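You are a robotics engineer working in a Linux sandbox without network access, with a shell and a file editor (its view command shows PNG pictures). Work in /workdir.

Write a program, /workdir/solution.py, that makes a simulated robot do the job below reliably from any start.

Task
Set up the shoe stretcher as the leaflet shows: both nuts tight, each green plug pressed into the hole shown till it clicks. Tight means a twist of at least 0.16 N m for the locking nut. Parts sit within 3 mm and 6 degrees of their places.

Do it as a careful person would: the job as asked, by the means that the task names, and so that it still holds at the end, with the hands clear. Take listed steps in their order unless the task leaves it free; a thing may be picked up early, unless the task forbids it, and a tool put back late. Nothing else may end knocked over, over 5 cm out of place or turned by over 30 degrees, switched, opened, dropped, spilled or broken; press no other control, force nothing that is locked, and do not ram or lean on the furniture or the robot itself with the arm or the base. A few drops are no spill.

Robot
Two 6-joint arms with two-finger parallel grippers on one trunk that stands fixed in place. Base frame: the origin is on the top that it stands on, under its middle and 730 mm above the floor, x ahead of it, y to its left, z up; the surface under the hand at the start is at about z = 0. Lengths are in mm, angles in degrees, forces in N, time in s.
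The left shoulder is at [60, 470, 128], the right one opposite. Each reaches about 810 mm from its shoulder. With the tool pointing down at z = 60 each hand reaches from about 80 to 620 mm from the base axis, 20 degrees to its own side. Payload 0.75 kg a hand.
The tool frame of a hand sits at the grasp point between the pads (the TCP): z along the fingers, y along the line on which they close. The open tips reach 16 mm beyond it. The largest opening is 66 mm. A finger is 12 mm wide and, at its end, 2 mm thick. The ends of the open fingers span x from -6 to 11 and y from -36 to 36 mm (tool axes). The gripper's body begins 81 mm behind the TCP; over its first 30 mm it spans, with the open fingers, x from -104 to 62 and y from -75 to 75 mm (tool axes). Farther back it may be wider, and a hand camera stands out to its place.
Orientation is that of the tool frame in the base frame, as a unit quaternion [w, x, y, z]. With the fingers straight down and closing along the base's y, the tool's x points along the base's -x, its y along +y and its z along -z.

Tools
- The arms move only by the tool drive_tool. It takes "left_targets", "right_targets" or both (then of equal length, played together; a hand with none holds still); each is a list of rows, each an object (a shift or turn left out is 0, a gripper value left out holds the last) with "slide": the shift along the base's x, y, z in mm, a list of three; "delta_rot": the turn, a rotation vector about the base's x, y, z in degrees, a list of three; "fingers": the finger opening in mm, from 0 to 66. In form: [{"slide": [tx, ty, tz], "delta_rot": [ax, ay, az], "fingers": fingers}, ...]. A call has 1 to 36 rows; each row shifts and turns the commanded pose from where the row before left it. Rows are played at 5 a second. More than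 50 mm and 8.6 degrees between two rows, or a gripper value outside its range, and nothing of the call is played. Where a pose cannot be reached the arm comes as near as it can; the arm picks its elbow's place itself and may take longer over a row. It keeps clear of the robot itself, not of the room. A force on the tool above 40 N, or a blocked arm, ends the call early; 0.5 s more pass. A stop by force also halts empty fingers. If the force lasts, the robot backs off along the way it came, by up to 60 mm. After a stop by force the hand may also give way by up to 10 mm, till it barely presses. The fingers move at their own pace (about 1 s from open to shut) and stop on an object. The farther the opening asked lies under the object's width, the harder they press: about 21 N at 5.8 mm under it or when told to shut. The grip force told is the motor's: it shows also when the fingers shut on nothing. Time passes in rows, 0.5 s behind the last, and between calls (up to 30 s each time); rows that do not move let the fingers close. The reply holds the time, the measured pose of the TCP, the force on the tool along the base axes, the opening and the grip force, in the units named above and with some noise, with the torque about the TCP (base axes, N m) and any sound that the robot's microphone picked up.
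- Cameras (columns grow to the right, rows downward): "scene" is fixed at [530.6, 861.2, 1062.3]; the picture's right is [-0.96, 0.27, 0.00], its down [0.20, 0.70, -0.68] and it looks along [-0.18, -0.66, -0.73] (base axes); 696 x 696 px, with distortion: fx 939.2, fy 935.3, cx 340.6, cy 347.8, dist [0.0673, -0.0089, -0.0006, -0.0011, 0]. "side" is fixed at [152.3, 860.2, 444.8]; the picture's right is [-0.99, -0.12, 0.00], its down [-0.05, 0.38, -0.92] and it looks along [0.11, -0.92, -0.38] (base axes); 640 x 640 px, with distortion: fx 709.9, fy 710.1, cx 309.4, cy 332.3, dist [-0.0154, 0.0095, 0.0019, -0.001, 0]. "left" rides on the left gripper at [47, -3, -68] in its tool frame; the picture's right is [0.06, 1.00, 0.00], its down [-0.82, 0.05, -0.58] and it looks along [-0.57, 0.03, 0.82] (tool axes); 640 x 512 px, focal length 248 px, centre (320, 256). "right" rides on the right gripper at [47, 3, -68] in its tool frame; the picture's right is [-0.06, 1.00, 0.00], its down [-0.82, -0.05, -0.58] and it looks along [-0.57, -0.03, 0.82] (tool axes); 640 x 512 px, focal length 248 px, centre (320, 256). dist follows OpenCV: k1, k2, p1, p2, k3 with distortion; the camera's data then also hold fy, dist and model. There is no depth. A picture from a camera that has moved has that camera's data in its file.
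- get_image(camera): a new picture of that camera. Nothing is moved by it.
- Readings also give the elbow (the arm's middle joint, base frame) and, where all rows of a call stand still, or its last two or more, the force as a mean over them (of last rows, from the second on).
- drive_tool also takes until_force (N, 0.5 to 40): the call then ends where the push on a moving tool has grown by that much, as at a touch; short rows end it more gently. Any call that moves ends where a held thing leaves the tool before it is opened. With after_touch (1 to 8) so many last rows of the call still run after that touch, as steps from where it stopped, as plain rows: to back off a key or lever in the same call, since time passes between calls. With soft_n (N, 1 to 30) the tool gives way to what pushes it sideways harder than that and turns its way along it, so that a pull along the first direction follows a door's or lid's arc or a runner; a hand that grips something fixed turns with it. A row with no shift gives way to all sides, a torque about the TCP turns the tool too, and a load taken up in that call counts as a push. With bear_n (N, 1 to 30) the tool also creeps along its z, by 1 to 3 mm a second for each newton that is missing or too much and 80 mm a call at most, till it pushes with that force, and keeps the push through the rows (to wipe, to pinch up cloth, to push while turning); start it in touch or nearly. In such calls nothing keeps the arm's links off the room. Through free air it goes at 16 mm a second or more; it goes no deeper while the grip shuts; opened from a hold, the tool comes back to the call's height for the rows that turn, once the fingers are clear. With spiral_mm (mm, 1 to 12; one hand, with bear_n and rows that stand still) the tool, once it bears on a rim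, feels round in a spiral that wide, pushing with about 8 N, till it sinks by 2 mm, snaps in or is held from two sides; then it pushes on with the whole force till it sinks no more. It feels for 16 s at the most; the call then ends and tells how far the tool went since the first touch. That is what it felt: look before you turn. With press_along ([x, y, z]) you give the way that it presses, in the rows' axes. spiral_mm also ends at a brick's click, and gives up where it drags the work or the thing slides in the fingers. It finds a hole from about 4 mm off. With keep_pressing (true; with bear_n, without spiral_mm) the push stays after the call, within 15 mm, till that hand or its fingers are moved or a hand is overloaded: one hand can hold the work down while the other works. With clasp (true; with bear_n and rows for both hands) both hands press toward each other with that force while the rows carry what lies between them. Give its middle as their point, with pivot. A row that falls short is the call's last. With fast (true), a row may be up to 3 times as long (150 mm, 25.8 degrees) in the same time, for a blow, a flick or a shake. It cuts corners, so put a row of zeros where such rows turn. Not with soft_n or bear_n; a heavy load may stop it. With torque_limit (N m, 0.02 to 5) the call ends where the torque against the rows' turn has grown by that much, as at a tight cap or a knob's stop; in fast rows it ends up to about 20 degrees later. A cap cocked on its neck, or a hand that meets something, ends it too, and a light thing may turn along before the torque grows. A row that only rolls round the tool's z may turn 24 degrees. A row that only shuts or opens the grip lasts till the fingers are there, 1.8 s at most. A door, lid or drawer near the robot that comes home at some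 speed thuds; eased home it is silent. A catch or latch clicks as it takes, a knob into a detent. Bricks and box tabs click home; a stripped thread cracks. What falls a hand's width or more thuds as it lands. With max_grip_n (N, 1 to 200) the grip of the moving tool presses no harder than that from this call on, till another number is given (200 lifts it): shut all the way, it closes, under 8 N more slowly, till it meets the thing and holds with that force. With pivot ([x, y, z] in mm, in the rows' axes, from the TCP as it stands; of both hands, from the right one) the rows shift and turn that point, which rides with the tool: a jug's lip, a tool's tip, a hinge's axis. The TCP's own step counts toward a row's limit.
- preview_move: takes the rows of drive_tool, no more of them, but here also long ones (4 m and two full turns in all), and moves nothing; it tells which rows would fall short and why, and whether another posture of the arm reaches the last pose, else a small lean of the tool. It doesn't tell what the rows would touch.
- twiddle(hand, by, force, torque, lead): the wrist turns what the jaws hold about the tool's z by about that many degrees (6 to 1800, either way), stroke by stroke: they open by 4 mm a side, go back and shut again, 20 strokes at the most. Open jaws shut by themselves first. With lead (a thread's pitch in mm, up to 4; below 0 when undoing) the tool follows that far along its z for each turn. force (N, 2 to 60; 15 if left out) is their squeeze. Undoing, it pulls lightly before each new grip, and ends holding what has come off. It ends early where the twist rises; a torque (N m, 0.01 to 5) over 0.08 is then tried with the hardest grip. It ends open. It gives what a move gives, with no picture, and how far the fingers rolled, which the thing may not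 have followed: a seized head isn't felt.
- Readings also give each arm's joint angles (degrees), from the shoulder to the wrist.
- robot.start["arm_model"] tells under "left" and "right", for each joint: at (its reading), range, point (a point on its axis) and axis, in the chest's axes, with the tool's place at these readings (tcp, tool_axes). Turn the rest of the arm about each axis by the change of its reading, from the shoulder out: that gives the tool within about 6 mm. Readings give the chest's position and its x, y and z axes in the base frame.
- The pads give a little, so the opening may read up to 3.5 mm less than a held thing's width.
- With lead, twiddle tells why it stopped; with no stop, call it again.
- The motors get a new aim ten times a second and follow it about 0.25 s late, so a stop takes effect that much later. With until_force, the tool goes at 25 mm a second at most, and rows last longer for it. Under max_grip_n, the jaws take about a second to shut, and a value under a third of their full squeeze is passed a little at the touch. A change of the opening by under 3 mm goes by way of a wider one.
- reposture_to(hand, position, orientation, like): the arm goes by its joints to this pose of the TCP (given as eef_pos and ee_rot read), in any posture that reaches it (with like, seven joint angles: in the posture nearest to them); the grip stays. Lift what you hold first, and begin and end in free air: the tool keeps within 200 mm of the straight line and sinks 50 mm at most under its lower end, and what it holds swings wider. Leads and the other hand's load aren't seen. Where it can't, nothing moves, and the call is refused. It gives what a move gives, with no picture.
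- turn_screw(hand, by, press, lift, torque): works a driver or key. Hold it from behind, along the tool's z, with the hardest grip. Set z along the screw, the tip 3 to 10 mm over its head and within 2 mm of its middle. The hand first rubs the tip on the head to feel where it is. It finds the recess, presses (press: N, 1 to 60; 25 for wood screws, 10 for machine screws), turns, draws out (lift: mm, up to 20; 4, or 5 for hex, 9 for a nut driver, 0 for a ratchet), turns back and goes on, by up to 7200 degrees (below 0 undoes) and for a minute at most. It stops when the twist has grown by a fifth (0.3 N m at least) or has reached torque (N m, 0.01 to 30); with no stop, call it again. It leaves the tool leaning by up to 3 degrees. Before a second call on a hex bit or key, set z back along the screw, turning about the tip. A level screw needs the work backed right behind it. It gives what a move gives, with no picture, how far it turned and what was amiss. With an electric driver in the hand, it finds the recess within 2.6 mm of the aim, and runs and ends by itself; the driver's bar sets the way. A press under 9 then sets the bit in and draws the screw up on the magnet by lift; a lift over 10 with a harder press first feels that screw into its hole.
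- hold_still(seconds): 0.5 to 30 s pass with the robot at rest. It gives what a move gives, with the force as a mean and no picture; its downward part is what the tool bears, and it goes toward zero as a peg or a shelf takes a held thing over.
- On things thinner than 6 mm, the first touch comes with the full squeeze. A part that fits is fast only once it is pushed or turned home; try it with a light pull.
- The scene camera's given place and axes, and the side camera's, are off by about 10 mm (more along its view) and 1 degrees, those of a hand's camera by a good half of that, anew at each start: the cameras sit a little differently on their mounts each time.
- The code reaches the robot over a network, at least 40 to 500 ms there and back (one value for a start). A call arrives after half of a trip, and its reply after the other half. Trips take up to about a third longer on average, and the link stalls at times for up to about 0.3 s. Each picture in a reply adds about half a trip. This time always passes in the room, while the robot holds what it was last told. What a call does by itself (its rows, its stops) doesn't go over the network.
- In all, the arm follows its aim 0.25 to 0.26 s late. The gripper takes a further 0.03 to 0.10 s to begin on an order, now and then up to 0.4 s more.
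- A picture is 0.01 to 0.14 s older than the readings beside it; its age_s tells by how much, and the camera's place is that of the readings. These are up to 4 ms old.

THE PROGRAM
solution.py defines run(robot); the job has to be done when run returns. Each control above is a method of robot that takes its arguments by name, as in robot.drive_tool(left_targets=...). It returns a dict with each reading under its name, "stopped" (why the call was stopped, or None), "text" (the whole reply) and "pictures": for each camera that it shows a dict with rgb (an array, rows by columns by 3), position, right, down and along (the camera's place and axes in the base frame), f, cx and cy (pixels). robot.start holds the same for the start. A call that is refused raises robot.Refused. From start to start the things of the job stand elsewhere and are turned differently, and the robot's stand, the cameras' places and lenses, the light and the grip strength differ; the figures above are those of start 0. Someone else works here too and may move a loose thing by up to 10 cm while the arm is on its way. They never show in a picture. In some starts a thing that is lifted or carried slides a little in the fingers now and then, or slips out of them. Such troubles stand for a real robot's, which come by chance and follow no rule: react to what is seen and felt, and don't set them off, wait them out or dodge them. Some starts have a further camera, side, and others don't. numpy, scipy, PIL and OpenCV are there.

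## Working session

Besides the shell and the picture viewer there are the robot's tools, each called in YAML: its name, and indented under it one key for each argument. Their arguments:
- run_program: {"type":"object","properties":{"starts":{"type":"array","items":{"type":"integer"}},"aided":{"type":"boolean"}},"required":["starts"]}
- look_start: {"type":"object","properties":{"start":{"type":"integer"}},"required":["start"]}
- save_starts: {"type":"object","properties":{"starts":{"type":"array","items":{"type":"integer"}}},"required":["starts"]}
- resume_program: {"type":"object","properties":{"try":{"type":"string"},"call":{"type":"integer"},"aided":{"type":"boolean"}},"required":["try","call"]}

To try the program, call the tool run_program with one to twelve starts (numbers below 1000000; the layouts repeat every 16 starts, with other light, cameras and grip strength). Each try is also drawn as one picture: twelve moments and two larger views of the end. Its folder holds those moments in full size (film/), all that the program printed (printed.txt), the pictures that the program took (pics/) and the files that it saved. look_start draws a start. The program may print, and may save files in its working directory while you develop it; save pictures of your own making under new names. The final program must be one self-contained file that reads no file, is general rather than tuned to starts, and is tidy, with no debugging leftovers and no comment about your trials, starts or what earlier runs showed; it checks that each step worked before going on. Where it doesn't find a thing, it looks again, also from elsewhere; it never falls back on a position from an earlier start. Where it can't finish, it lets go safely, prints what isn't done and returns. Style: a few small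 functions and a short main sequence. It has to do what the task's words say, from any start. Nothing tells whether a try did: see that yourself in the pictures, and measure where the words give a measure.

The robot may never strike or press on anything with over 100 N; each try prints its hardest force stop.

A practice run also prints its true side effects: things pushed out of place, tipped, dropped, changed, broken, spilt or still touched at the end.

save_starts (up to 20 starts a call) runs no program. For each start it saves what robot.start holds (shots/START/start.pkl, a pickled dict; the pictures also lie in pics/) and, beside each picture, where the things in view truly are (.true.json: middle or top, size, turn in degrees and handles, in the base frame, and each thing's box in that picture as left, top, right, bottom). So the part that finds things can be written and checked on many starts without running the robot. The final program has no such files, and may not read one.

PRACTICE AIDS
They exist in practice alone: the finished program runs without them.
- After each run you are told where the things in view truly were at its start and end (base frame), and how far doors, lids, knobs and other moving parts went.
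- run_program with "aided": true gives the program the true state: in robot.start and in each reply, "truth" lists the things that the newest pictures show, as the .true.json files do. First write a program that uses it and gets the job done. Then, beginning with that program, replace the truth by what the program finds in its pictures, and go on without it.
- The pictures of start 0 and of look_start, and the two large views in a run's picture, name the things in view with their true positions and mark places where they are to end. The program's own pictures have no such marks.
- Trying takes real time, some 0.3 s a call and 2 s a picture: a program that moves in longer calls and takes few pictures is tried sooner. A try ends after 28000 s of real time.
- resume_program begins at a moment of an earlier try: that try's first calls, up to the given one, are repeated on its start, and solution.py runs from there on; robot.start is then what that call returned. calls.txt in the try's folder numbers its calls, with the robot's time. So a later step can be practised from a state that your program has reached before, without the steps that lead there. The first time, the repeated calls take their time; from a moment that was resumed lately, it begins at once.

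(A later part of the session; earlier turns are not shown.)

```bash
cd /workdir && cat src/a_geom.py src/b_fit.py
```

```text
import contextlib
import copy
import functools
import itertools

import cv2
import numpy as np
from scipy.spatial import ConvexHull
from scipy.spatial.transform import Rotation

cv2.setNumThreads(1)
X, Y, Z = np.eye(3)


# ---------------------------------------------------------------- poses (4 x 4 matrices; mm and degrees)

def unit(v):
    return v / np.maximum(np.linalg.norm(v, axis=-1, keepdims=True), 1e-9)


def pose(rotation=np.eye(3), place=(0, 0, 0)):
    T = np.eye(4)
    T[:3, :3], T[:3, 3] = rotation, place
    return T


def shift(x=0.0, y=0.0, z=0.0):
    return pose(place=(x, y, z))


def turn(axis, angle):
    return pose(cv2.Rodrigues(np.radians(angle) * np.asarray(axis, float))[0])


def inv(T):
    return pose(T[:3, :3].T, -T[:3, :3].T @ T[:3, 3])


def apply(T, points):
    """Points carried by a pose, or by each of a stack of poses."""
    return np.asarray(points, float) @ np.swapaxes(T[..., :3, :3], -1, -2) + (T[:, None, :3, 3] if T.ndim > 2 else T[:3, 3])


def from_twist(twist):
    return shift(*twist[:3]) @ turn(twist[3:], 1)


def twist_of(T):
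    return np.r_[T[:3, 3], Rotation.from_matrix(T[:3, :3]).as_rotvec(degrees=True)]


def difference(A, B):
    """Shift and turn, along the base's axes, that take pose A to pose B."""
    return twist_of(pose(B[:3, :3] @ A[:3, :3].T, B[:3, 3] - A[:3, 3]))


def moved(T, twist):
    """Pose T shifted, and turned about its own origin, along the base's axes."""
    return pose(turn(twist[3:], 1)[:3, :3] @ T[:3, :3], T[:3, 3] + twist[:3])


def angle_between(a, b):
    return np.degrees(np.arccos(np.clip(unit(a) @ unit(b), -1, 1)))


def swing(a, b):
    """The shortest turn that takes direction a to direction b."""
    axis = np.cross(a, b)
    if np.linalg.norm(axis) < 1e-6:
        axis = np.cross(a, X if abs(unit(a)[0]) < 0.9 else Y)
    return turn(unit(axis), angle_between(a, b))


def heading(v):
    return np.degrees(np.arctan2(v[1], v[0]))


# ---------------------------------------------------------------- fitting shapes to the edges in a picture

# How a thing differs from what is around it, as weights on the six `traits` of a colour.
GREEN, BLUE, YELLOW, RED = (-0.5, 1, -0.5, 0, 0, 0), (-1, 0, 1, 0, 0, 0), (1, 0, -1, 0, 0, 0), (1, -1, 0, 0, 0, 0)
DARK, PALE, BRASS, PLAIN = (0, 0, 0, -0.1, 0, 0), (0, 0, 0, 0, 0.12, 0), (0, 0, 0, 0, 0, 0.5), (0, 0, 0, 0, 0, 0)
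CONTRAST = np.array([[0.33, 0.33, 0.33], [1.2, -1.2, 0], [0.5, 0.5, -1]], np.float32)


class Solid:
    """A convex piece. It shows its silhouette and its creases that are sharper than `crease` degrees."""

    def __init__(self, points, tint=PLAIN, crease=180):
        hull = ConvexHull(points)
        face, corner = np.nonzero(hull.neighbors > np.arange(len(hull.neighbors))[:, None])
        normals = np.stack([hull.equations[face, :3], hull.equations[hull.neighbors[face, corner], :3]], 1)
        ends = hull.points[np.stack([hull.simplices[face, (corner + k) % 3] for k in (1, 2)], 1)]
        bend = (normals[:, 0] * normals[:, 1]).sum(1)
        real = bend < 0.99999
        self.ends, self.normals, self.sharp = ends[real], normals[real], bend[real] < np.cos(np.radians(crease))
        self.points, self.tint = hull.points[hull.vertices], tint
        self.planes = np.unique(hull.equations.round(4), axis=0)

    def edges(self, eye):
        """The edges that face the eye: their ends, a direction that points out of the piece, and their tints."""
        facing = ((eye - self.ends[:, :1]) * self.normals).sum(2) > 0
        rim = facing[:, 0] != facing[:, 1]
        seen = rim | (self.sharp & facing[:, 0])
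        return self.ends[seen], self.normals[seen].sum(1), np.outer(rim[seen], self.tint)


class Mark:
    """A line on a surface, seen from within `cone` degrees of `normal`. A loop has the tint on its inside."""
    planes = None

    def __init__(self, points, normal, tint=PLAIN, cone=80, inside=None):
        self.points = np.asarray(points, float)
        self.ends = np.stack([self.points[:-1], self.points[1:]], 1)
        self.outward = self.ends.mean(1) - (self.points.mean(0) if inside is None else inside)
        self.normal, self.tint, self.least = unit(np.asarray(normal, float)), tint, np.cos(np.radians(cone))

    def edges(self, eye):
        seen = unit(eye - self.ends[:, 0]) @ self.normal > self.least
        return self.ends[seen], self.outward[seen], np.tile(self.tint, (seen.sum(), 1))


def hidden(planes, eye, points, margin):
    """Which points lie in or behind a convex piece that is grown by the margin."""
    at_eye = planes[:, :3] @ eye + planes[:, 3] - margin
    at_point = points @ planes[:, :3].T + planes[:, 3] - margin
    with np.errstate(divide="ignore", invalid="ignore"):
        crossing = at_eye / (at_eye - at_point)
    enter = np.where(at_eye > 0, np.where(at_point < 0, crossing, 9), 0).max(1)
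    leave = np.where((at_eye <= 0) & (at_point > 0), crossing, 1).min(1)
    return enter < leave


class Picture:
    """A hand camera's picture. `camera` is its pose, and `fingers` marks the pixels that the fingers cover."""

    def __init__(self, data, gain=1.0):
        self.rgb = data["rgb"].astype(np.float32) * np.float32(gain)
        self.f, self.centre = data["f"], np.array([data["cx"], data["cy"]]) - 0.5
        self.size = np.array(self.rgb.shape[1::-1])
        self.fingers = np.zeros(self.rgb.shape[:2], np.uint8)
        self.camera = np.eye(4)

    def pixels(self, points):
        """Where points that are given in the camera's frame show."""
        return points[..., :2] / np.maximum(points[..., 2:], 1.0) * self.f + self.centre

    def project(self, points):
        return self.pixels(apply(inv(self.camera), points))

    def ray(self, pixel):
        return self.camera[:3, :3] @ unit(np.r_[(np.asarray(pixel) - self.centre) / self.f, 1])

    def at_height(self, pixel, z):
        ray = self.ray(pixel)
        return self.camera[:3, 3] + ray * (z - self.camera[2, 3]) / min(ray[2], -1e-3)

    def clear(self, pixels, border=4):
        """Which pixels lie inside the picture and off the fingers."""
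        within = np.clip(pixels, border, self.size - 1 - border)
        column, row = np.moveaxis(np.rint(within).astype(int), -1, 0)
        return (within == pixels).all(-1) & (self.fingers[row, column] == 0)

    def covered(self, clouds, width):
        """Marks the pixels that convex clouds of points cover, which are given in the camera's frame, and a rim."""
        mask = np.zeros_like(self.fingers)
        for points in clouds:
            cv2.fillConvexPoly(mask, cv2.convexHull(np.clip(self.pixels(points), -9000, 9000).round().astype(np.int32)), 1)
        return cv2.dilate(mask, np.ones((2 * width + 1,) * 2, np.uint8))

    def sample(self, pixels):
        pixels = np.atleast_2d(pixels).astype(np.float32)
        grid = pixels if pixels.ndim == 3 else pixels[None]
        return cv2.remap(self.rgb, grid, None, cv2.INTER_LINEAR, borderMode=cv2.BORDER_REPLICATE).reshape(
            pixels.shape[:-1] + (3,))


def traits(rgb):
    """A colour's shares of red, green and blue, its brightness, and how much it looks like pale wood and like brass."""
    total = rgb.sum(-1, keepdims=True) + 30
    red, yellow = np.moveaxis(-np.diff(np.log(rgb + 5), axis=-1), -1, 0)[..., None]
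    pale = np.clip((yellow - 0.14) / 0.1, 0, 1) * np.clip((0.24 - red) / 0.06, 0, 1) * (red > -0.1)
    brass = np.clip((yellow - 0.55) / 0.4, 0, 1) * (red > 0) * (red < 0.7 * yellow)
    return np.concatenate([(rgb + 10) / total, np.log(total / 330), pale, brass], -1)


def outline(picture, shape, seen_as, screens=(), most=500):
    """Points on the visible edges of a shape whose pose in the camera's frame is `seen_as`.

    `screens` are pairs of a piece and its pose in the camera's frame that may stand in front.
    Returns the points, the edges' outward normals in the picture, and their tints."""
    eye = inv(seen_as)[:3, 3]
    found = [piece.edges(eye) for piece in shape]
    ends, outward, tints = (np.concatenate(part) for part in zip(*found))
    on_solid = np.repeat([piece.planes is not None for piece in shape], [len(part[0]) for part in found])
    along, sight = ends[:, 1] - ends[:, 0], ends.mean(1) - eye
    across = np.cross(along, sight)
    length = np.linalg.norm(across, axis=1) / np.maximum((sight ** 2).sum(1), 60.0 ** 2) * picture.f
    total = np.cumsum(length)
    marks = np.arange(1.0, total[-1], 2.5) if len(total) else np.zeros(0)
    edge = np.searchsorted(total, marks)
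    points = ends[edge, 1] - along[edge] * ((total[edge] - marks) / length[edge])[:, None]
    in_camera = apply(seen_as, points)
    keep = np.flatnonzero((in_camera[:, 2] > 15) & picture.clear(picture.pixels(in_camera)))
    keep = keep[::len(keep) // most + 1]
    for piece in shape:
        if piece.planes is not None:
            keep = keep[~(on_solid[edge[keep]] & hidden(piece.planes, eye, points[keep], -0.3))]
    for piece, place in screens:
        keep = keep[~hidden(piece.planes, inv(place)[:3, 3], apply(inv(place), in_camera[keep]), 1.0)]
    edge = edge[keep]
    normals = across[edge] * np.where((across[edge] * outward[edge]).sum(1) < 0, -1, 1)[:, None]
    return points[keep], unit((normals @ seen_as[:3, :3].T)[:, :2]), tints[edge]


def edge_candidates(picture, pixels, normals, tints, reach, count=4):
    """The likeliest edges within reach of each pixel along its normal: how far off they are, and their weights."""
    step = 0.5 if reach < 8 else 1.0
    side = int(2 / step)
    offsets = np.arange(-np.ceil(reach) - 3, np.ceil(reach) + 3.1, step)
    line = pixels[:, None] + offsets[:, None] * normals[:, None]
    tangents = (normals[:, ::-1] * [1, -1])[:, None]
    colours = sum(picture.sample(line + k * tangents) for k in (-1, 0, 1)) / 3
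    slope = cv2.Sobel(colours, -1, 1, 0, ksize=1) @ CONTRAST.T / (2 * step)
    slope = np.linalg.norm(cv2.GaussianBlur(slope, (3, 1), 0), axis=2)
    middle, before, after = slope[:, side:-side], slope[:, side - 1:-side - 1], slope[:, side + 1:1 - side]
    look = traits(colours)
    change = ((look[:, :-2 * side] - look[:, 2 * side:]) * tints[:, None]).sum(2)
    weight = np.clip((middle - 1.0) / (3 + 0.05 * colours[:, side:-side].mean(2)), 0, 1.5) ** 0.7
    weight *= np.where(tints.any(1)[:, None], np.clip(0.2 + change / 0.03, 0.02, 1), 0.5)
    weight *= (middle > before) & (middle >= after) & picture.clear(line[:, side:-side], 2)
    where = offsets[side:-side] + 0.5 * step * (before - after) / np.minimum(before - 2 * middle + after, -1e-6)
    best = np.argsort(-weight, 1)[:, :count]
    return np.take_along_axis(where, best, 1), np.take_along_axis(weight, best, 1)


class Sight:
    """One shape in one picture; its pose in the camera's frame is `before @ correction @ after`."""

    def __init__(self, picture, shape, before, after=np.eye(4), screens=(), most=500):
        self.picture, self.shape, self.before, self.after = picture, shape, before, after
        self.screens, self.most = screens, most

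    def measure(self, correction, reach):
        seen_as = self.before @ correction @ self.after
        points, self.normals, tints = outline(self.picture, self.shape, seen_as, self.screens, self.most)
        self.points, self.pixels = apply(self.after, points), self.picture.pixels(apply(seen_as, points))
        self.tinted = tints.any(1)
        if len(points):
            self.offsets, self.weights = edge_candidates(self.picture, self.pixels, self.normals, tints, reach)
        return len(points)

    def equations(self, correction, spread):
        """Each edge point's slope, gap to the edges near it, and weight."""
        T = self.before @ correction
        points = apply(T, self.points)
        gaps = self.offsets - ((self.picture.pixels(points) - self.pixels) * self.normals).sum(1)[:, None]
        weights = self.weights * np.exp(-0.5 * (gaps / spread) ** 2)
        total = weights.sum(1)
        depth = np.maximum(points[:, 2:], 1.0)
        slope = np.c_[self.normals, -(self.normals * points[:, :2] / depth).sum(1)] * self.picture.f / depth
        slope = slope @ T[:3, :3]
        slope = np.c_[slope, np.radians(np.cross(self.points, slope))]
        return slope, (weights * gaps).sum(1) / (total + 1e-9), total / (total + 0.25)


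def spread_of(*sigmas):
    return np.diag(np.square(np.array(sigmas, float)))


class Fit:
    """The correction that best lays the sights on their pictures' edges, given its expected covariance.

    `support` is the share of edge points that found an edge, and `certainty` the inverse covariance."""

    def __init__(self, sights, covariance, reaches):
        self.correction, self.support, self.count = np.eye(4), 0.0, 0
        self.certainty = np.zeros((6, 6))
        prior = np.linalg.inv(covariance)
        for reach in reaches:
            live = [sight for sight in sights if sight.measure(self.correction, reach)]
            if not live:
                self.support, self.count = 0.0, 0
                return
            for spread in np.maximum(reach * np.array([0.6, 0.45, 0.33, 0.25, 0.18, 0.13]), 0.7):
                parts = [sight.equations(self.correction, spread) for sight in live]
                slope, gap, weight = (np.concatenate(part) for part in zip(*parts))
                weighted = slope.T * weight / (4 * spread ** 2)
                self.certainty = weighted @ slope
                step = np.linalg.solve(self.certainty + prior, weighted @ gap - prior @ twist_of(self.correction))
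                self.correction = self.correction @ from_twist(step)
            self.support, self.count = weight.mean() / 0.8, len(weight)
```

```bash
cd /workdir && cat src/c_shapes.py src/d_kin.py
```

```text
# ---------------------------------------------------------------- the shapes of things

def box(x0, x1, y0, y1, z0, z1, chamfer=0.0):
    c = chamfer
    return np.array([*itertools.product((x0, x1), (y0, y1), (z0, z1 - c)),
                     *itertools.product((x0 + c, x1 - c), (y0 + c, y1 - c), (z1,))], float)


def circle(radius, z, sides=20):
    angles = np.linspace(0, 2 * np.pi, sides + 1)
    return np.c_[radius * np.cos(angles), radius * np.sin(angles), np.full(sides + 1, z)]


def lathe(profile, sides=20):
    return np.vstack([circle(radius, z, sides)[1:] for radius, z in profile])


def along_edges(solids, spacing):
    """Points about `spacing` apart on the edges of convex pieces."""
    points = np.vstack([np.linspace(*solid.ends.swapaxes(0, 1), 24).reshape(-1, 3) for solid in solids])
    return points[np.unique(np.rint(points / spacing), axis=0, return_index=True)[1]]


def station_shape(y):
    wedge = [(x, y + side * half, z) for x, half in ((-60, 2.7), (-20.5, 7)) for side in (1, -1) for z in (40, 48.5)]
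    return [Solid(box(-99, 133, y - 39.7, y + 39.7, 28, 40), YELLOW, 60),
            Solid(box(85, 105, y - 5.8, y + 5.8, 40, 78, 2)),
            Solid(lathe([(4, 78), (4, 93), (3, 94)], 12) + [95, y, 0]),
            Solid(box(-70, -20, y + 20, y + 28, 40, 48, 2)),
            Solid(box(-70, -20, y - 28, y - 20, 40, 48, 2)),
            Solid(wedge, YELLOW, 60),
            Solid(lathe([(3.8, -20), (3.8, 50)], 8)[:, [2, 0, 1]] + [0, y, 44.5], DARK)]


BED = [Solid(box(-140, 140, -135, 135, 12, 28, 2), BLUE), *station_shape(72), *station_shape(-72)]
RACK_HOLES = [(-110, y) for y in (240, 300, -240, -300)]
BOARD = [Solid(box(-125, -95, y - 50, y + 50, 12, 22), YELLOW) for y in (270, -270)]
BOARD += [Mark(circle(4, 22, 12) + [x, y, 0], Z, DARK) for x, y in RACK_HOLES]
BOARD += [Mark([(-152, -406, 12), (-152, 406, 12), (152, 406, 12), (152, -406, 12), (-152, -406, 12)], Z, BLUE, 88)]
FURNITURE = np.array([(-155, 155, -420, 420, 12), (-155, 155, 406, 420, 24), (-155, 155, -420, -406, 24),
                      (-125, -95, 220, 320, 22), (-125, -95, -320, -220, 22), (-140, 140, -135, 135, 28),
                      *[(x0, x1, y - half, y + half, top) for y in (72, -72) for x0, x1, half, top in
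                        ((-99, 133, 40, 40), (-70, -20, 28, 48), (-20, 50, 4, 48), (85, 105, 6, 94))]], np.float32)
GRID = np.stack(np.meshgrid(np.arange(-450, 400, 2.0), np.arange(-750, 750, 2.0), indexing="ij"), -1)
FLOOR = np.max([top * ((GRID > (x0, y0)) & (GRID < (x1, y1))).all(-1) for x0, x1, y0, y1, top in FURNITURE], 0)


def cells_of(points):
    """The rows and columns of the grid's cells under the points."""
    index = np.rint((np.asarray(points)[..., :2] - GRID[0, 0]) / 2).astype(int)
    return tuple(np.moveaxis(np.clip(index, 0, np.subtract(FLOOR.shape, 1)), -1, 0))


def heel_shape(tint):
    """The origin lies under the slot, and the round side points along x."""
    arc = np.radians(np.linspace(-90, 90, 9))
    points = []
    for z, half, flat, round_end in ((0, 25, -27, 33), (6, 26, -29.1, 34.5), (20, 25.3, -29.8, 34.1), (30, 24, -27.2, 32.5),
                                     (39.3, 20.4, -24, 27.2)):
        points += [(flat, half, z), (flat, -half, z)]
        points += [(round_end - 1.08 * half * (1 - np.cos(a)), half * np.sin(a), z) for a in arc]
    slot = [(10.6 * a, 6.3 * b, 39.3) for a, b in ((1, 1), (1, -1), (-1, -1), (-1, 1), (1, 1))]
    return [Solid(points, tint, 50), Mark(slot, Z, DARK, inside=(0, 0, 39.3))]


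def toe_holes(length, bulge):
    """The far and the near hole."""
    return np.array([(-43, 16 * bulge, 40.6), (-85, 16 * bulge, 33)]) - [(0, 0, 1.3), (0, 0, 3)] * np.array(length < 130)


def toe_shape(length, bulge, tint):
    """The origin lies at the foot of the back end of the flat side, and the toe points along -x."""
    ribs = [(0, 31.1, 51.7), (0.12, 33.8, 49), (0.25, 36.2, 44.7), (0.4, 37.7, 41.6), (0.55, 38, 38.7), (0.7, 35.6, 34.3),
            (0.82, 30.4, 30), (0.92, 22.4, 25.6), (0.97, 14.3, 22.6), (1, 6.8, 17.6)]
    section = [(0, 0), (0, 1), (0.32, 1), (0.65, 0.953), (0.867, 0.828), (0.962, 0.657), (1, 0.29), (0.99, 0)]
    points = [(-length * along, bulge * width * a, height * b) for along, width, height in ribs for a, b in section]
    return [Solid(points, tint, 50)] + [Mark(circle(5.7, 0, 12) + hole, Z, DARK, 50) for hole in toe_holes(length, bulge)]


NUT = [Solid(lathe([(14.2, 4.5), (14.2, 13.7), (13.4, 15)], 24), PLAIN, 50), Solid(lathe([(8.2, 0), (8.2, 4.5)], 12), YELLOW),
       Mark(circle(6.5, 15.6), Z, YELLOW), Mark(circle(4.4, 15.6), Z, DARK),
       Mark(circle(8.2, 0), -Z, YELLOW), Mark(circle(4.4, 0), -Z, DARK)]
PLUG = [Solid(lathe([(9.9, 6.8), (9.9, 15.4), (9.1, 17.3), (7, 20.2), (3, 21.8)]), GREEN, 70),
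        Solid(lathe([(2.9, 0), (2.9, 7)], 10))]

FINGER_EDGE = np.array([(17.4, 18.1, -25), (8.6, 1, 16.3), (8.6, 0, 16.3), (-1.5, 0, 16.3), (-23.6, 6.2, -45)])
FINGER_PIECES = [np.r_[FINGER_EDGE, [(-1.5, 1, 16.3), (-23.6, 27, -45), (19, 5, -32), (19, 21, -32)]],
                 np.array([(x, y, z) for x, z in ((18, -28), (29, -40), (32, -52), (27, -66), (-30, -66), (-24, -45))
                           for y in (5 - (z + 28) / 10, 21 - (z + 28) / 2.2)]),
                 box(-30, 27, 8, 42, -81, -62)]


def finger_edges(opening):
    lines = []
    for side in (1, -1):
        line = (FINGER_EDGE + [0, opening / 2, 0]) * [1, side, 1]
        inside = np.array([0, side * (opening / 2 + 14), -30])
        lines += [Mark(part, (1, 0, -1), DARK, 170, inside) for part in (line[:2], line[2:])]
    return lines


def finger_clouds(opening):
    return [(piece + [0, opening / 2, 0]) * [1, side, 1] for piece in FINGER_PIECES for side in (1, -1)]


# ---------------------------------------------------------------- the arms' joints

UPPER_ARM, FOREARM, HAND = np.array([59.55, 0, 300]), 300.0, 199.7
LOWEST, HIGHEST = np.array([[-175, -104, 14, -175, -105, -175], [175, 70, 178, 175, 126, 175]], float)


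class Chain:
    """The six joints of one arm: waist, shoulder, elbow, forearm roll, wrist pitch and wrist roll."""

    def __init__(self, side):
        self.side, self.shoulder = side, np.array([60, 470.0 * side, 128])
        self.axes = np.array([-side * Z, Y, Y, -side * Z, Y, -side * Z])
        self.links = np.array([self.shoulder, (0, 0, 0), UPPER_ARM, FOREARM * Z, (0, 0, 0), (0, 0, 0)])

    def tool(self, angles):
        steps = [shift(*link) @ turn(axis, angle) for link, axis, angle in zip(self.links, self.axes, angles)]
        return functools.reduce(np.matmul, steps) @ shift(z=HAND)

    def angles(self, tool, least_bend=0):
        """The joint angles that come nearest to a pose, or to a stack of poses, with the elbow up."""
        x, y, z = np.moveaxis(tool[..., :3, 3] - HAND * tool[..., :3, 2] - self.shoulder, -1, 0)
        upper, crook = np.linalg.norm(UPPER_ARM), np.arctan2(UPPER_ARM[0], UPPER_ARM[2])
        stretch = (x * x + y * y + z * z - upper ** 2 - FOREARM ** 2) / (2 * upper * FOREARM)
        bend = np.arccos(np.clip(stretch, -1, np.cos(np.radians(least_bend))))
        waist, elbow = np.arctan2(y, x), bend + crook
        shoulder = np.arctan2(np.hypot(x, y), z) - crook - np.arctan2(FOREARM * np.sin(bend), upper + FOREARM * np.cos(bend))
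        forearm = Rotation.from_euler("ZY", np.stack([waist, shoulder + elbow], -1)).as_matrix()
        wrist = np.swapaxes(forearm, -1, -2) @ tool[..., :3, :3]
        roll, spin = np.arctan2(wrist[..., 1, 2], wrist[..., 0, 2]), np.arctan2(wrist[..., 2, 1], -wrist[..., 2, 0])
        pitch = np.arccos(np.clip(wrist[..., 2, 2], -1, 1))
        return np.degrees(np.stack([waist, shoulder, elbow, roll, pitch, spin], -1)) * self.axes.sum(1)
```

```bash
cd /workdir && cat src/e_arm.py
```

```text
# ---------------------------------------------------------------- one arm, steered in the bed's frame

DOWN = turn(Y, 180)
FRICTION = np.array([0.1, 0.55, 0.27, 0.18, 0.17, 0.1])
PASSING = slice(20, 26)
CREAM = np.array([190, 180, 160])


def droop(angles):
    """How many degrees each joint sinks under the arm's weight."""
    upper, fore, hand = np.sin(np.radians(np.cumsum(angles[..., [1, 2, 4]], -1) + [11, 0, 0])).T
    return np.stack([0 * hand, 1.05 * upper + 0.45 * fore, 0.45 * fore + 0.2 * hand, 0 * hand, 0.15 * hand, 0 * hand], -1)


def camera_pose(data):
    return pose(Rotation.from_matrix(np.array([data["right"], data["down"], data["along"]]).T).as_matrix(), data["position"])


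class Arm:
    """The readings are off by some degrees, so each picture of the bed refines `errors`: the place of the base (6),
    the joints' offsets (6), the tool's seat (6), the links' bending (2), and offsets that pass with the posture (6)."""

    def __init__(self, robot, name, side):
        self.robot, self.name, self.side, self.chain = robot, name, side, Chain(side)
        self.snaps = 0
        self.read(robot.start)
        self.aim, self.lead = self.angles - droop(self.angles), np.zeros(6)
        self.told_mount = inv(self.chain.tool(self.angles)) @ camera_pose(robot.start["pictures"][name])
        self.mount, self.gain, self.base = self.told_mount, np.ones(3), np.eye(4)
        self.errors, self.looked_from, self.held = np.zeros(26), self.angles, None
        self.covariance = spread_of(25, 25, 1, 0.1, 0.1, 3, *[2.5] * 6, 1, 1, 1, 0.4, 0.4, 0.4, 0.5, 0.5, *[0.15] * 6)

    def read(self, reply):
        w, x, y, z = reply[self.name + "_ee_rot"]
        told = pose(Rotation.from_quat([x, y, z, w]).as_matrix(), reply[self.name + "_eef_pos"])
        self.angles, self.opening = self.chain.angles(told), reply[self.name + "_opening"]
        self.force, self.twist = reply[self.name + "_force"][2], -told[:3, 2] @ reply[self.name + "_ft_torque"]
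        self.snaps += "snap" in reply["text"]
        self.reply = reply  #D

    def offsets(self, angles, errors):
        return errors[6:12] + errors[PASSING] + droop(angles) * [0, errors[18], errors[19], 0, 0, 0]

    def tool_at(self, angles, errors):
        tool = self.chain.tool(angles + self.offsets(angles, errors))
        return self.base @ from_twist(errors[:6]) @ tool @ from_twist(errors[12:18])

    @property
    def tool(self):
        return self.tool_at(self.angles, self.errors)

    def angles_for(self, tool):
        """The joint readings at which the tool has this pose, or this stack of poses."""
        true = self.chain.angles(inv(self.base @ from_twist(self.errors[:6])) @ tool @ inv(from_twist(self.errors[12:18])), 12)
        return true - self.offsets(true, self.errors)

    def picture(self):
        data = self.robot.get_image(camera=self.name)["pictures"][self.name]
        self.before_picture = self.angles  #D
        self.angles = self.chain.angles(camera_pose(data) @ inv(self.told_mount))
        picture = Picture(data, self.gain)
        return self.mounted(picture)

    def mounted(self, picture):
        picture.camera = self.tool @ self.mount
        picture.fingers = picture.covered([apply(inv(self.mount), cloud) for cloud in finger_clouds(self.opening)], 3)
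        return picture

    def find_mount(self, picture):
        """Measure from the fingers' edges where the camera sits on the hand."""
        sight = Sight(picture, finger_edges(self.opening), np.eye(4), inv(self.told_mount))
        picture.fingers = np.zeros_like(picture.fingers)
        fit = Fit([sight], spread_of(8, 8, 8, 0.7, 0.7, 0.7), (50, 25, 12, 5, 3))
        self.mount = self.told_mount @ inv(fit.correction)
        self.mounted(picture)
        return fit.support

    def locate(self, picture, landmarks, screens=()):
        """Refine the arm's errors and the picture's pose from the landmarks; `screens` may hide parts of them."""
        fade = np.ones(26)
        fade[PASSING] = np.exp(-np.linalg.norm(self.angles - self.looked_from) / 25)
        errors = self.errors * fade
        covariance = self.covariance * np.outer(fade, fade) + np.diag(0.15 ** 2 * (1 - fade ** 2))
        camera = self.tool_at(self.angles, errors) @ self.mount
        slopes = np.array([twist_of(inv(self.tool_at(self.angles, errors + step) @ self.mount) @ camera)
                           for step in np.eye(26) * 0.01]).T / 0.01
        expected = slopes @ covariance @ slopes.T + spread_of(0.3, 0.3, 0.3, 0.08, 0.08, 0.08)
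        doubt = np.sqrt(np.trace(expected[:3, :3]) + 20 * np.trace(expected[3:, 3:]))
        reaches = [reach for reach in (30, 18, 10, 6) if reach < 2 * doubt] + [4, 2.5]
        screens = [(piece, inv(camera) @ place) for piece, place in screens]
        fit = Fit([Sight(picture, landmarks, np.eye(4), inv(camera), screens)], expected, reaches)
        if fit.support > 0.5:
            gain = covariance @ slopes.T @ np.linalg.inv(expected)
            errors = errors + gain @ twist_of(fit.correction)
            covariance = covariance - gain @ (expected - np.linalg.inv(np.linalg.inv(expected) + fit.certainty)) @ gain.T
            camera = camera @ inv(fit.correction)
        self.errors, self.covariance, self.looked_from, picture.camera = errors, covariance, self.angles, camera
        return fit

    def doubt(self):
        """Allow for the bed having been nudged."""
        self.covariance = self.covariance + spread_of(1.2, 1.2, 0, 0, 0, 0.15, *[0] * 20)

    def find_bed(self, picture):
        """Take the bed's frame from the largest blue patch, and the camera's colours from the board around it."""
        cells = np.stack(np.meshgrid(np.arange(0, 700, 5.0), np.arange(-500, 500, 5.0), [28.0]), -1)[:, :, 0]
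        pixels = picture.project(apply(self.base, cells))
        blue = np.where(picture.clear(pixels), traits(picture.sample(pixels)) @ BLUE, np.nan)
        blue = np.nan_to_num(blue - np.nanmean(blue))
        match = cv2.blur(blue, (56, 54)) - 0.5 * cv2.blur(blue, (60, 90))
        middle = cells[np.unravel_index(match.argmax(), match.shape)] * [1, 1, 0]
        guesses = []
        for yaw, x, y in itertools.product((0, -15, 15), (0, -25, 25), (0, -25, 25)):
            guess = copy.copy(self)
            guess.base = inv(shift(*middle) @ shift(x, y) @ turn(Z, yaw))
            guesses.append((guess.locate(copy.copy(picture), BED + BOARD).support, guess.base))
            if guesses[-1][0] > 0.8:
                break
        support, base = max(guesses, key=lambda guess: guess[0])
        if support < 0.6:
            return False
        self.base = base
        self.locate(picture, BED + BOARD)
        pixels = picture.project([(x, side * y, 12) for x in range(-145, 150, 10) for y in range(150, 220, 10) for side in (1, -1)])
        colours = picture.sample(pixels[picture.clear(pixels)])
        self.gain = CREAM / np.median(colours[colours[:, 2] >= np.median(colours[:, 2])], 0)
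        return True

    def play(self, aims, fingers=None, **options):
        """Send the motors through these joint angles, one row each. Returns why the robot stopped, if it did."""
        for first in range(0, len(aims), 36):
            chunk = aims[first:first + 36]
            tools = [self.chain.tool(angles) for angles in [self.aim, *chunk]]
            rows = [dict(slide=list(step[:3]), delta_rot=list(step[3:])) for step in map(difference, tools, tools[1:])]
            if fingers is not None:
                rows[0]["fingers"] = float(fingers)
            reply = self.robot.drive_tool(**{self.name + "_targets": rows}, **options)
            self.read(reply)
            if reply["stopped"]:
                self.aim, self.lead = self.angles, np.clip(droop(self.angles), -FRICTION, FRICTION)
                return reply["stopped"]
            self.aim = chunk[-1]

    def follow(self, path, pace=1.0, **options):
        """Go through these joint readings, easing in and out, and leading each joint by its friction."""
        start = self.angles
        path = np.clip(np.unwrap([start, *path], period=360, axis=0), LOWEST, HIGHEST)
        tools = [self.chain.tool(angles) for angles in path]
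        steps = np.array(list(map(difference, tools, tools[1:])))
        length = np.r_[0, np.cumsum(np.maximum(np.linalg.norm(steps[:, :3], axis=1) / 40,
                                               np.linalg.norm(steps[:, 3:], axis=1) / 6.5) + 1e-6)]
        count = int(length[-1] / pace + min(2, np.sqrt(3 * length[-1] / pace))) + 1
        speeds = np.minimum(np.minimum(np.arange(1, count + 1), np.arange(count, 0, -1)), 3)
        marks = np.cumsum(speeds) / speeds.sum() * length[-1]
        rows = np.array([np.interp(marks, length, joint) for joint in path.T]).T
        bias = self.aim + droop(start) - start - self.lead
        aims, lead = [], self.lead
        for row, step in zip(rows, np.diff([start, *rows], axis=0)):
            lead = np.clip(lead + 12 * step, -FRICTION, FRICTION)
            aims.append(row - droop(row) + lead + bias * np.exp(-np.linalg.norm(row - start) / 25))
        stopped = self.play(aims + aims[-1:] * int(length[-1] > 0.5), **options)
        if not stopped:
            self.lead = lead
        return stopped

    def line(self, goal, pace=1.0, **options):
        """Move the tool straight to a pose."""
        start = self.tool
        step = difference(start, goal)
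        count = int(max(np.linalg.norm(step[:3]) / 15, np.linalg.norm(step[3:]) / 5)) + 1
        return self.follow(self.angles_for(np.array([moved(start, step * k / count) for k in range(1, count + 1)])), pace, **options)

    def swing_to(self, goal, **options):
        """Move by the joints to a pose."""
        return self.follow(np.linspace(self.angles, self.angles_for(goal), 12)[1:], **options)

    def settle(self, held, goal, tolerance=1.5):
        """Bring a pose that rides with the tool to a goal. Returns whether it got about there."""
        for _ in range(3):
            self.line(goal @ inv(held), 0.6)
            error = difference(self.tool @ held, goal)
            if abs(error[2]) < tolerance and np.linalg.norm(error[:2]) < 3:
                break
        self.nudge(held, goal, 0.8, 2)
        return np.linalg.norm(difference(self.tool @ held, goal)) < 6

    def nudge(self, held, goal, tolerance, tries):
        """Bring a riding pose over the goal by the wrist alone, which moves the tool in finer steps than the arm."""
        def error_at(angles):
            return difference(self.tool_at(angles, self.errors) @ held, goal)[[0, 1, 5]]

        for _ in range(tries):
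            error = error_at(self.angles)
            if np.linalg.norm(error[:2]) < tolerance and abs(error[2]) < 0.8:
                break
            slopes = np.array([error - error_at(self.angles + step) for step in np.eye(6)[3:]]).T
            self.follow([self.angles + np.r_[0, 0, 0, np.clip(np.linalg.solve(slopes, error), -2, 2)]])

    def lower(self, held, goal, height, force):
        """Sink by the shoulder until a riding pose is so high over the goal, or the tool bears with that force.
        The wrist keeps it over the goal. Returns the height that it got to."""
        for _ in range(30):
            gap = (self.tool @ held - goal)[2, 3]
            note("      lower", difference(goal, self.tool @ held).round(1), "F %.1f" % self.force)  #D
            if gap < height + 0.5 or self.force > force:
                break
            if self.force < 12:
                self.nudge(held, goal, 0.6, 3)
            if self.follow([self.angles + np.clip((gap - height) / 9, 0.15, 0.3) * np.eye(6)[1]]):
                break
        return (self.tool @ held - goal)[2, 3]

    def grip(self, opening, force=200):
        return self.play([self.aim] * 2, opening, max_grip_n=force)

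    def spin(self, angle, step, **options):
        """Roll the tool about its own z, by so many degrees a row."""
        rows, start = int(abs(angle) / step) + 1, self.aim
        stopped = self.play([start - self.side * np.eye(6)[5] * angle * (k + 1) / rows for k in range(rows)], **options)
        if stopped:
            self.play([np.r_[start[:5], self.angles[5]]])
        return stopped
```

```bash
cd /workdir && cat src/f_find.py src/g_plan.py
```

```text
# ---------------------------------------------------------------- finding the parts

class Kind:
    """A kind of part.

    `looks`: the colour that gives it away, its body's tint, how much of that it shows at least, and the least support
    at which it counts as seen. `grip`: the point to pinch, how far the fingertips pass it, the width there, how wide
    the fingers open around it, and the tool's lean that shows it best."""

    def __init__(self, name, shape, looks, grip, count=1):
        self.name, self.shape, self.body, self.count, self.round = name, shape, shape[0], count, count > 1
        self.sign, self.tint, self.least, self.needed = looks
        self.pinch, self.overlap, self.width, self.opening, self.lean = grip
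        self.ups = [turn(Y, angle)[:3, 2] for angle in (0, 90, 180, 45, 135)] if self.round else [Z, Y, -Y, X, -X, -Z]
        self.skin = along_edges([piece for piece in shape if piece.planes is not None], 4)
        self.points = np.vstack([piece.points for piece in shape])
        self.middle = (self.body.points.min(0) + self.body.points.max(0)) / 2
        self.size = np.ptp(self.body.points, axis=0).max()

    def resting(self, up, yaw, place):
        """The pose in which it lies on whatever is at that place."""
        T = turn(Z, yaw) @ swing(up, Z) @ shift(*-self.middle)
        return shift(place[0], place[1], FLOOR[cells_of(place)] - apply(T, self.points)[:, 2].min()) @ T


class Thing:
    """A part of some kind at some pose. `support` tells how well it fits the pictures that it was last seen in."""

    def __init__(self, kind, pose, support=0.0, edges=0):
        self.kind, self.pose, self.support, self.middle = kind, pose, support, apply(pose, kind.middle)
        self.seen, self.score, self.tilt = support > kind.needed, (support - kind.needed) * edges, angle_between(pose[:3, 2], Z)

    def fitted(self, pictures, spread, reaches, others=()):
        """The part as the pictures show it, if it is off by about so many mm and degrees and others may hide it."""
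        kind, about = self.kind, shift(*self.middle)
        sights = [Sight(picture, kind.shape, inv(picture.camera) @ about, inv(about) @ self.pose,
                        [(other.kind.body, inv(picture.camera) @ other.pose) for other in others], 250) for picture in pictures]
        fit = Fit(sights, spread_of(*spread), reaches)
        found = about @ fit.correction @ inv(about) @ self.pose
        pixels = [picture.project(apply(found, kind.middle + 0.7 * (kind.body.points - kind.middle))) for picture in pictures]
        colours = np.vstack([picture.sample(uv)[picture.clear(uv)] for picture, uv in zip(pictures, pixels)])
        coloured = len(colours) > 0 and np.percentile(traits(colours) @ kind.tint, 60) > kind.least
        return Thing(kind, found, fit.support if coloured and fit.count > 15 else 0.0, fit.count)

    def squared(self):
        """The same part; if round, with its y axis level, and upright, on its side or upside down if it nearly is."""
        if not self.kind.round:
            return self
        tilt = 90 * round(self.tilt / 90) if abs(self.tilt - 90 * round(self.tilt / 90)) < 7 else self.tilt
        yaw = heading(self.pose[:3, 2]) if tilt % 180 else 0
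        squared = copy.copy(self)
        squared.pose, squared.tilt = shift(*self.middle) @ turn(Z, yaw) @ turn(Y, tilt) @ shift(*-self.kind.middle), tilt
        return squared

    def covers(self, point, margin):
        """Whether a point lies over or under the part."""
        corners = apply(self.pose, self.kind.points)[:, :2].astype(np.float32)
        return cv2.pointPolygonTest(cv2.convexHull(corners), tuple(map(float, point[:2])), True) > -margin


def block_kinds(wood, tint, least, bulge):
    """The heel block, the long toe block and the short one, which bulges to this side."""
    looks = tint, tint, least, 0.7
    return [Kind(f"{wood} heel block", heel_shape(tint), looks, ((0, 0, 18), 8, 52, 66, 0))] + [
        Kind(f"{size} {wood} toe block", toe_shape(length, side, tint), looks, ((-0.43 * length, 18.5 * side, 26), 6, 37.5, 56, 0))
        for size, length, side in (("long", 140, -bulge), ("short", 120, bulge))]


PALE_BLOCKS, DARK_BLOCKS = block_kinds("pale", PALE, 0.05, 1), block_kinds("dark", RED, 0.14, -1)
NUTS = Kind("locking nut", NUT, (BRASS, DARK, -0.015, 0.5), ((0, 0, 10), 5, 29, 44, 0), 2)
PLUGS = Kind("plug", PLUG, (GREEN, GREEN, 0.12, 0.72), ((0, 0, 12.5), 3.5, 20, 35, -15), 4)
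FAMILIES = [DARK_BLOCKS, PALE_BLOCKS, [PLUGS], [NUTS]]
WEDGES = [piece.points for piece in BED if piece.tint == YELLOW and piece.points[:, 2].max() > 45]


def patches(kind, pictures, things):
    """Places where the kind's sign stands out, other than on the known things; the clearest first."""
    cells = np.dstack([GRID, FLOOR + (10 if kind.round else 22)])[60:330]
    known = WEDGES + [apply(thing.pose, thing.kind.points) for thing in things]
    contrast = np.zeros(cells.shape[:2])
    for picture in pictures:
        free = copy.copy(picture)
        clouds = [apply(inv(picture.camera), cloud) for cloud in known]
        free.fingers = picture.fingers | picture.covered([cloud for cloud in clouds if cloud[:, 2].min() > 0], 2)
        pixels = free.project(cells)
        seen = (free.clear(pixels) & (unit(cells - free.camera[:3, 3])[..., 2] < -0.55)).astype(np.float32)
        level = np.zeros_like(seen)
        level[seen > 0] = traits(free.sample(pixels)[seen > 0]) @ kind.sign
        near, wide = (cv2.GaussianBlur(level, (0, 0), k) / (cv2.GaussianBlur(seen, (0, 0), k) + 0.05)
                      for k in np.array([1, 2.5]) * (3 if kind.round else 6))
        contrast = np.maximum(contrast, (near - wide) * seen)
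    peaks = (contrast > 0.012) & (contrast == cv2.dilate(contrast, np.ones((13, 13))))
    return cells[peaks][np.argsort(-contrast[peaks])]


def guesses(kind, ups, picture, place):
    """For each way to lie, the part near the place whose outline best fits the colours."""
    steps = np.linspace(-1, 1, 17) * max(0.4 * kind.size, 14)
    offsets = np.array(list(itertools.product(steps, steps, [0])))
    width = 0.05 * kind.size * picture.f / np.linalg.norm(place - picture.camera[:3, 3]) + 1
    for up in ups:
        for yaw in range(0, 360, 12 if not kind.round else 360 if abs(up[2]) > 0.99 else 30):
            T = kind.resting(up, yaw, place)
            points, normals, tints = outline(picture, kind.shape, inv(picture.camera) @ T, most=60)
            if len(points) < 10:
                yield Thing(kind, T)
                continue
            pixels = picture.project(apply(T, points) + offsets[:, None])
            change = traits(picture.sample(pixels - width * normals)) - traits(picture.sample(pixels + width * normals))
            change = np.where(tints.any(1), (change * tints).sum(2) / 0.04, np.minimum(abs(change[..., 3]), 0.6))
            score = (np.clip(change, -0.5, 1) * picture.clear(pixels)).mean(1)
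            yield Thing(kind, shift(*offsets[score.argmax()]) @ T, score.max())


def views_of(place, radius, pictures):
    """The pictures that show most of a place, the best first."""
    def worth(picture):
        shown = picture.clear(picture.project(np.vstack([circle(k * radius, 0) for k in (0.4, 1)]) + place)).mean()
        sight = picture.camera[:3, 3] - place
        return shown ** 2 * max(unit(sight)[2], 0) * 300 / np.linalg.norm(sight)

    return [picture for picture in sorted(pictures, key=worth, reverse=True) if worth(picture) > 0.15]


def best_fit(kinds, pictures, place, toppled):
    """The part at the place that best fits the pictures, of any of the kinds."""
    fits = []
    for kind in kinds:
        tries = guesses(kind, kind.ups[:6 if toppled or kind.round else 1], pictures[0], place)
        fits += [guess.fitted(pictures, (8, 8, 6, 10, 10, 10), (6, 4, 2.5) if kind.round else (10, 6, 4, 2.5))
                 for guess in sorted(tries, key=lambda guess: -guess.support)[:3]]
    TRIED.append((place, fits))  #D
    return max((fit for fit in fits if fit.covers(place, 5)), key=lambda fit: fit.support, default=Thing(kinds[0], np.eye(4)))


def way_of_lying(kind, pictures, place, others):
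    """The round part near the place, lying in the way that best fits close pictures from several sides."""
    fits = [[guess.fitted([picture], (3, 3, 1.5, 8, 8, 8), (6, 4, 2.5), others)
             for guess in guesses(kind, kind.ups, picture, place)] for picture in pictures]
    TRIED.append((place, list(zip(*fits))))  #D
    best = max(zip(*fits), key=lambda same: sum(fit.score for fit in same))
    return max(best, key=lambda fit: fit.score).squared()


def search(kinds, pictures, things, toppled=False):
    """Add to the things those of the kinds that are still missing and show in the pictures."""
    found = []
    for place in patches(kinds[0], pictures, things)[:25]:
        missing = [kind for kind in kinds if sum(thing.kind is kind for thing in things) < kind.count]
        views = views_of(place, 0.6 * max(kind.size for kind in kinds), pictures)[:2]
        if missing and views and not any(thing.covers(place, 5) for thing in things):
            best = best_fit(missing, views, place, toppled)
            if best.seen and not any(thing.covers(best.middle, 0) for thing in things):
                (things if best.support > 0.82 else found).append(best)
    for thing in sorted(found, key=lambda thing: -thing.support):
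        count = sum(other.kind is thing.kind for other in things)
        if count < thing.kind.count and not any(other.covers(thing.middle, 0) for other in things):
            things.append(thing)
TRIED = []  #D


# ---------------------------------------------------------------- choosing arms, grasps and places to regrasp

def plate(x0, x1, half, z):
    return [(x, y, z) for x in np.linspace(x0, x1, 4) for y in np.linspace(-half, half, int(half / 8) + 2)]


FINGER = np.vstack([FINGER_EDGE, along_edges([Solid(FINGER_PIECES[0])], 6), *FINGER_PIECES[1:]])
HAND_BODY = np.vstack([plate(-30, 30, 75, -81), plate(-91, -54, 22, -85), plate(-111, -105, 22, -105), plate(30, 62, 10, -62),
                       circle(45, -170, 10), circle(45, -240, 10)])


def hand_points(opening):
    return np.vstack([(FINGER + [0, opening / 2, 0]) * [1, side, 1] for side in (1, -1)] + [HAND_BODY])


def disc(radius):
    return cv2.getStructuringElement(cv2.MORPH_ELLIPSE, (radius + 1, radius + 1))


class Terrain:
    """The heights of the furniture, the leaflet, the robot's own feet and the parts."""
    MARGINS = (0, 2, 4, 8, 14)

    def __init__(self, things, base):
        x, y = np.moveaxis(GRID, -1, 0)
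        heights = np.maximum(FLOOR, np.minimum(1.4 * (x - 168), 280) * (x > 188) * (abs(y - 30) < 290)).astype(np.float32)
        for place, radius, top in (((0, 0, 0), 50, 900), ((60, 470, 0), 85, 170), ((60, -470, 0), 85, 170)):
            heights[np.linalg.norm(GRID - apply(base, place)[:2], axis=-1) < radius] = top
        for thing in things:
            points = apply(thing.pose, thing.kind.skin)
            layers = np.zeros_like(heights)
            for level in np.linspace(points[:, 2].min(), points[:, 2].max() - 2, 12):
                cells = np.transpose(cells_of(points[points[:, 2] >= level])[::-1]).astype(np.int32)
                cv2.fillConvexPoly(layers, cv2.convexHull(cells), level + 2)
            heights = np.maximum(heights, layers)
        self.heights = [cv2.dilate(heights, disc(margin)) for margin in self.MARGINS]

    def room(self, points):
        """About how far each point is from everything, up to the widest margin."""
        cells = cells_of(points)
        return np.max([np.minimum(points[..., 2] - heights[cells], margin) for heights, margin in zip(self.heights, self.MARGINS)], 0)

    def level_spots(self, radius):
        """In each strip of the table, the middle of the widest level area, if it has at least this radius."""
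        level = cv2.morphologyEx(self.heights[0], cv2.MORPH_GRADIENT, disc(2)) == 0
        free = 2 * cv2.distanceTransform(level.astype(np.uint8), cv2.DIST_L2, 3)
        free = np.minimum(free, radius + 25) * (abs(GRID[..., 0] + 55) < 185) * (self.heights[0] < 20) - abs(GRID[..., 0]) / 100
        strips = [free * (abs(GRID[..., 1] - y) < 35) for y in range(-350, 351, 70)]
        return [GRID.reshape(-1, 2)[strip.argmax()] for strip in strips if strip.max() > radius]


def strain(arm, tools, opening, terrain, elbow, rise=0):
    """How awkward each of the tool's poses is, counting the way in along the fingers and a rise from it.

    The arm is steadier with its elbow bent by at least so much. What is out of reach or would touch is infinite."""
    shape, tools = tools.shape[:-2], tools.reshape(-1, 4, 4)
    costs = np.full(len(tools), np.inf)
    index = np.flatnonzero((tools[:, 2, 2] < -0.55) & (abs(tools[:, 2, 1]) < 0.4))
    for way in (shift(z=rise) @ tools, tools @ shift(z=-40), tools) if len(index) else ():
        angles = arm.angles_for(way[index])
        inside = (angles > [-150, -95, 28, -120, 22, -163]) & (angles < [150, 64, 165, 120, 120, 163])
        index, angles = index[inside.all(1)], angles[inside.all(1)]
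        if not len(index):
            break
    if len(index):
        points = hand_points(opening)
        room = terrain.room(apply(tools[index], points)) + np.interp(points[:, 2], [-80, -30, 10], [-3, 1, 3])
        lean, list_ = np.degrees(np.arccos(np.minimum(-tools[index, 2, 2], 1))), np.degrees(tools[index, 2, 1])
        shortfalls = [(elbow - angles[:, 2]) / 14, (40 - angles[:, 4]) / 12, lean / 28, abs(list_) / 8, abs(angles[:, 5]) / 300]
        costs[index] = (np.maximum(shortfalls, 0) ** 2).sum(0) + (np.maximum(10 - room, 0) ** 2).sum(1) / 150
        costs[index[room.min(1) < 3.5]] = np.inf
    return costs.reshape(shape)


def grasps_of(kind):
    """The tool's poses in the part's frame: a row for each way to hold it, with the turns that its symmetry allows."""
    ways = itertools.product([0], np.arange(-180, 180, 7.5)) if kind.round else itertools.product((0, 180), range(-40, 41, 5))
    holds = np.array([turn(Z, yaw) @ turn(Y, lean) @ DOWN @ shift(-3.5, 0, kind.overlap - 16.3) for yaw, lean in ways])
    turns = np.array([turn(Z, angle) for angle in (range(0, 360, 15) if kind.round else [0])])
    return shift(*kind.pinch) @ turns @ holds[:, None]


def least_strain(arms, tools, opening, terrain, elbow, extra=0):
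    """The arm that best takes one of the tool's poses, and how awkward each of them is for it."""
    costs = [strain(arm, tools, opening, terrain, elbow) + extra for arm in arms]
    return min(zip(arms, costs), key=lambda choice: choice[1].min())


class Goal:
    """Where a part belongs: in the bed's frame, or in that of the part at another goal. On its way down it meets
    the first edge `clear` mm above that place, and is caught `caught` mm above it."""

    def __init__(self, kind, local, clear, caught, anchor=None):
        self.kind, self.local, self.clear, self.caught, self.anchor, self.thing = kind, local, clear, caught, anchor, None

    @property
    def pose(self):
        return self.anchor.thing.pose @ self.local if self.anchor else self.local

    def holds(self, thing):
        off = twist_of(inv(self.pose) @ thing.pose)
        if self.kind.round:
            return np.linalg.norm(off[:2]) < 3 and -9 < off[2] < 5 and angle_between(thing.pose[:3, 2], self.pose[:3, 2]) < 15
        return np.linalg.norm(off[:3]) < 2.8 and np.linalg.norm(off[3:]) < 4


def plan(arms, thing, goal, others):
    """The next move that brings a part nearer to its goal: the arm, the grasp, and where to put the part.
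    It is set down on the way where it must change hands or be turned over."""
    kind, terrain, grasps = thing.kind, Terrain(others, arms[0].base), grasps_of(thing.kind)

    def costs_at(T, opening, elbow, rise=0):
        return np.array([strain(arm, T @ grasps, opening, terrain, elbow, rise) for arm in arms])

    lean = np.degrees(np.arctan2(grasps[:, 0, 2, 0], -grasps[:, 0, 2, 2]))
    unhandy = np.where(abs(lean) < (31 if kind.round else 41), ((lean - kind.lean) / 20) ** 2, np.inf)
    here = costs_at(thing.pose, kind.opening, 45)
    places, costs = [goal.pose], [costs_at(shift(z=6) @ goal.pose, kind.width + 7, 62, goal.clear) + unhandy[:, None]]
    if (here.min(2) + costs[0].min(2)).min() > REGRASP:
        ways = [(Z, 0), (-Z, 0)] + [(X, yaw) for yaw in range(0, 360, 45)] if kind.round else [(Z, yaw) for yaw in range(0, 360, 30)]
        places += [kind.resting(*way, spot) for spot in terrain.level_spots(kind.size / 2 + 12) for way in ways]
        costs += [costs_at(T, kind.opening, 50) for T in places[1:]]
    each = np.min(costs, 3)
    onward = np.r_[0, np.full(len(places) - 1, np.inf)]
    for _ in range(3):
        holding = (each + onward[:, None, None]).min(0)
        onward[1:] = (each[1:] + holding).min((1, 2)) + REGRASP
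    totals = here.min(2) + each + onward[:, None, None]
    if np.isfinite(totals.min()):
        place, arm, way = np.unravel_index(totals.argmin(), totals.shape)
        grasp = grasps[way, here[arm, way].argmin()]
        PLANNED[:] = [totals.min(), here[arm, way].min(), each[place, arm, way], lean[way]]  #D
        target = copy.copy(goal) if place == 0 else Goal(kind, places[place], 2, 0)
        target.local = target.local @ grasps[way, costs[place][arm, way].argmin()] @ inv(grasp)
        return arms[arm], grasp, target
PLANNED = []  #D
REGRASP = 7
```

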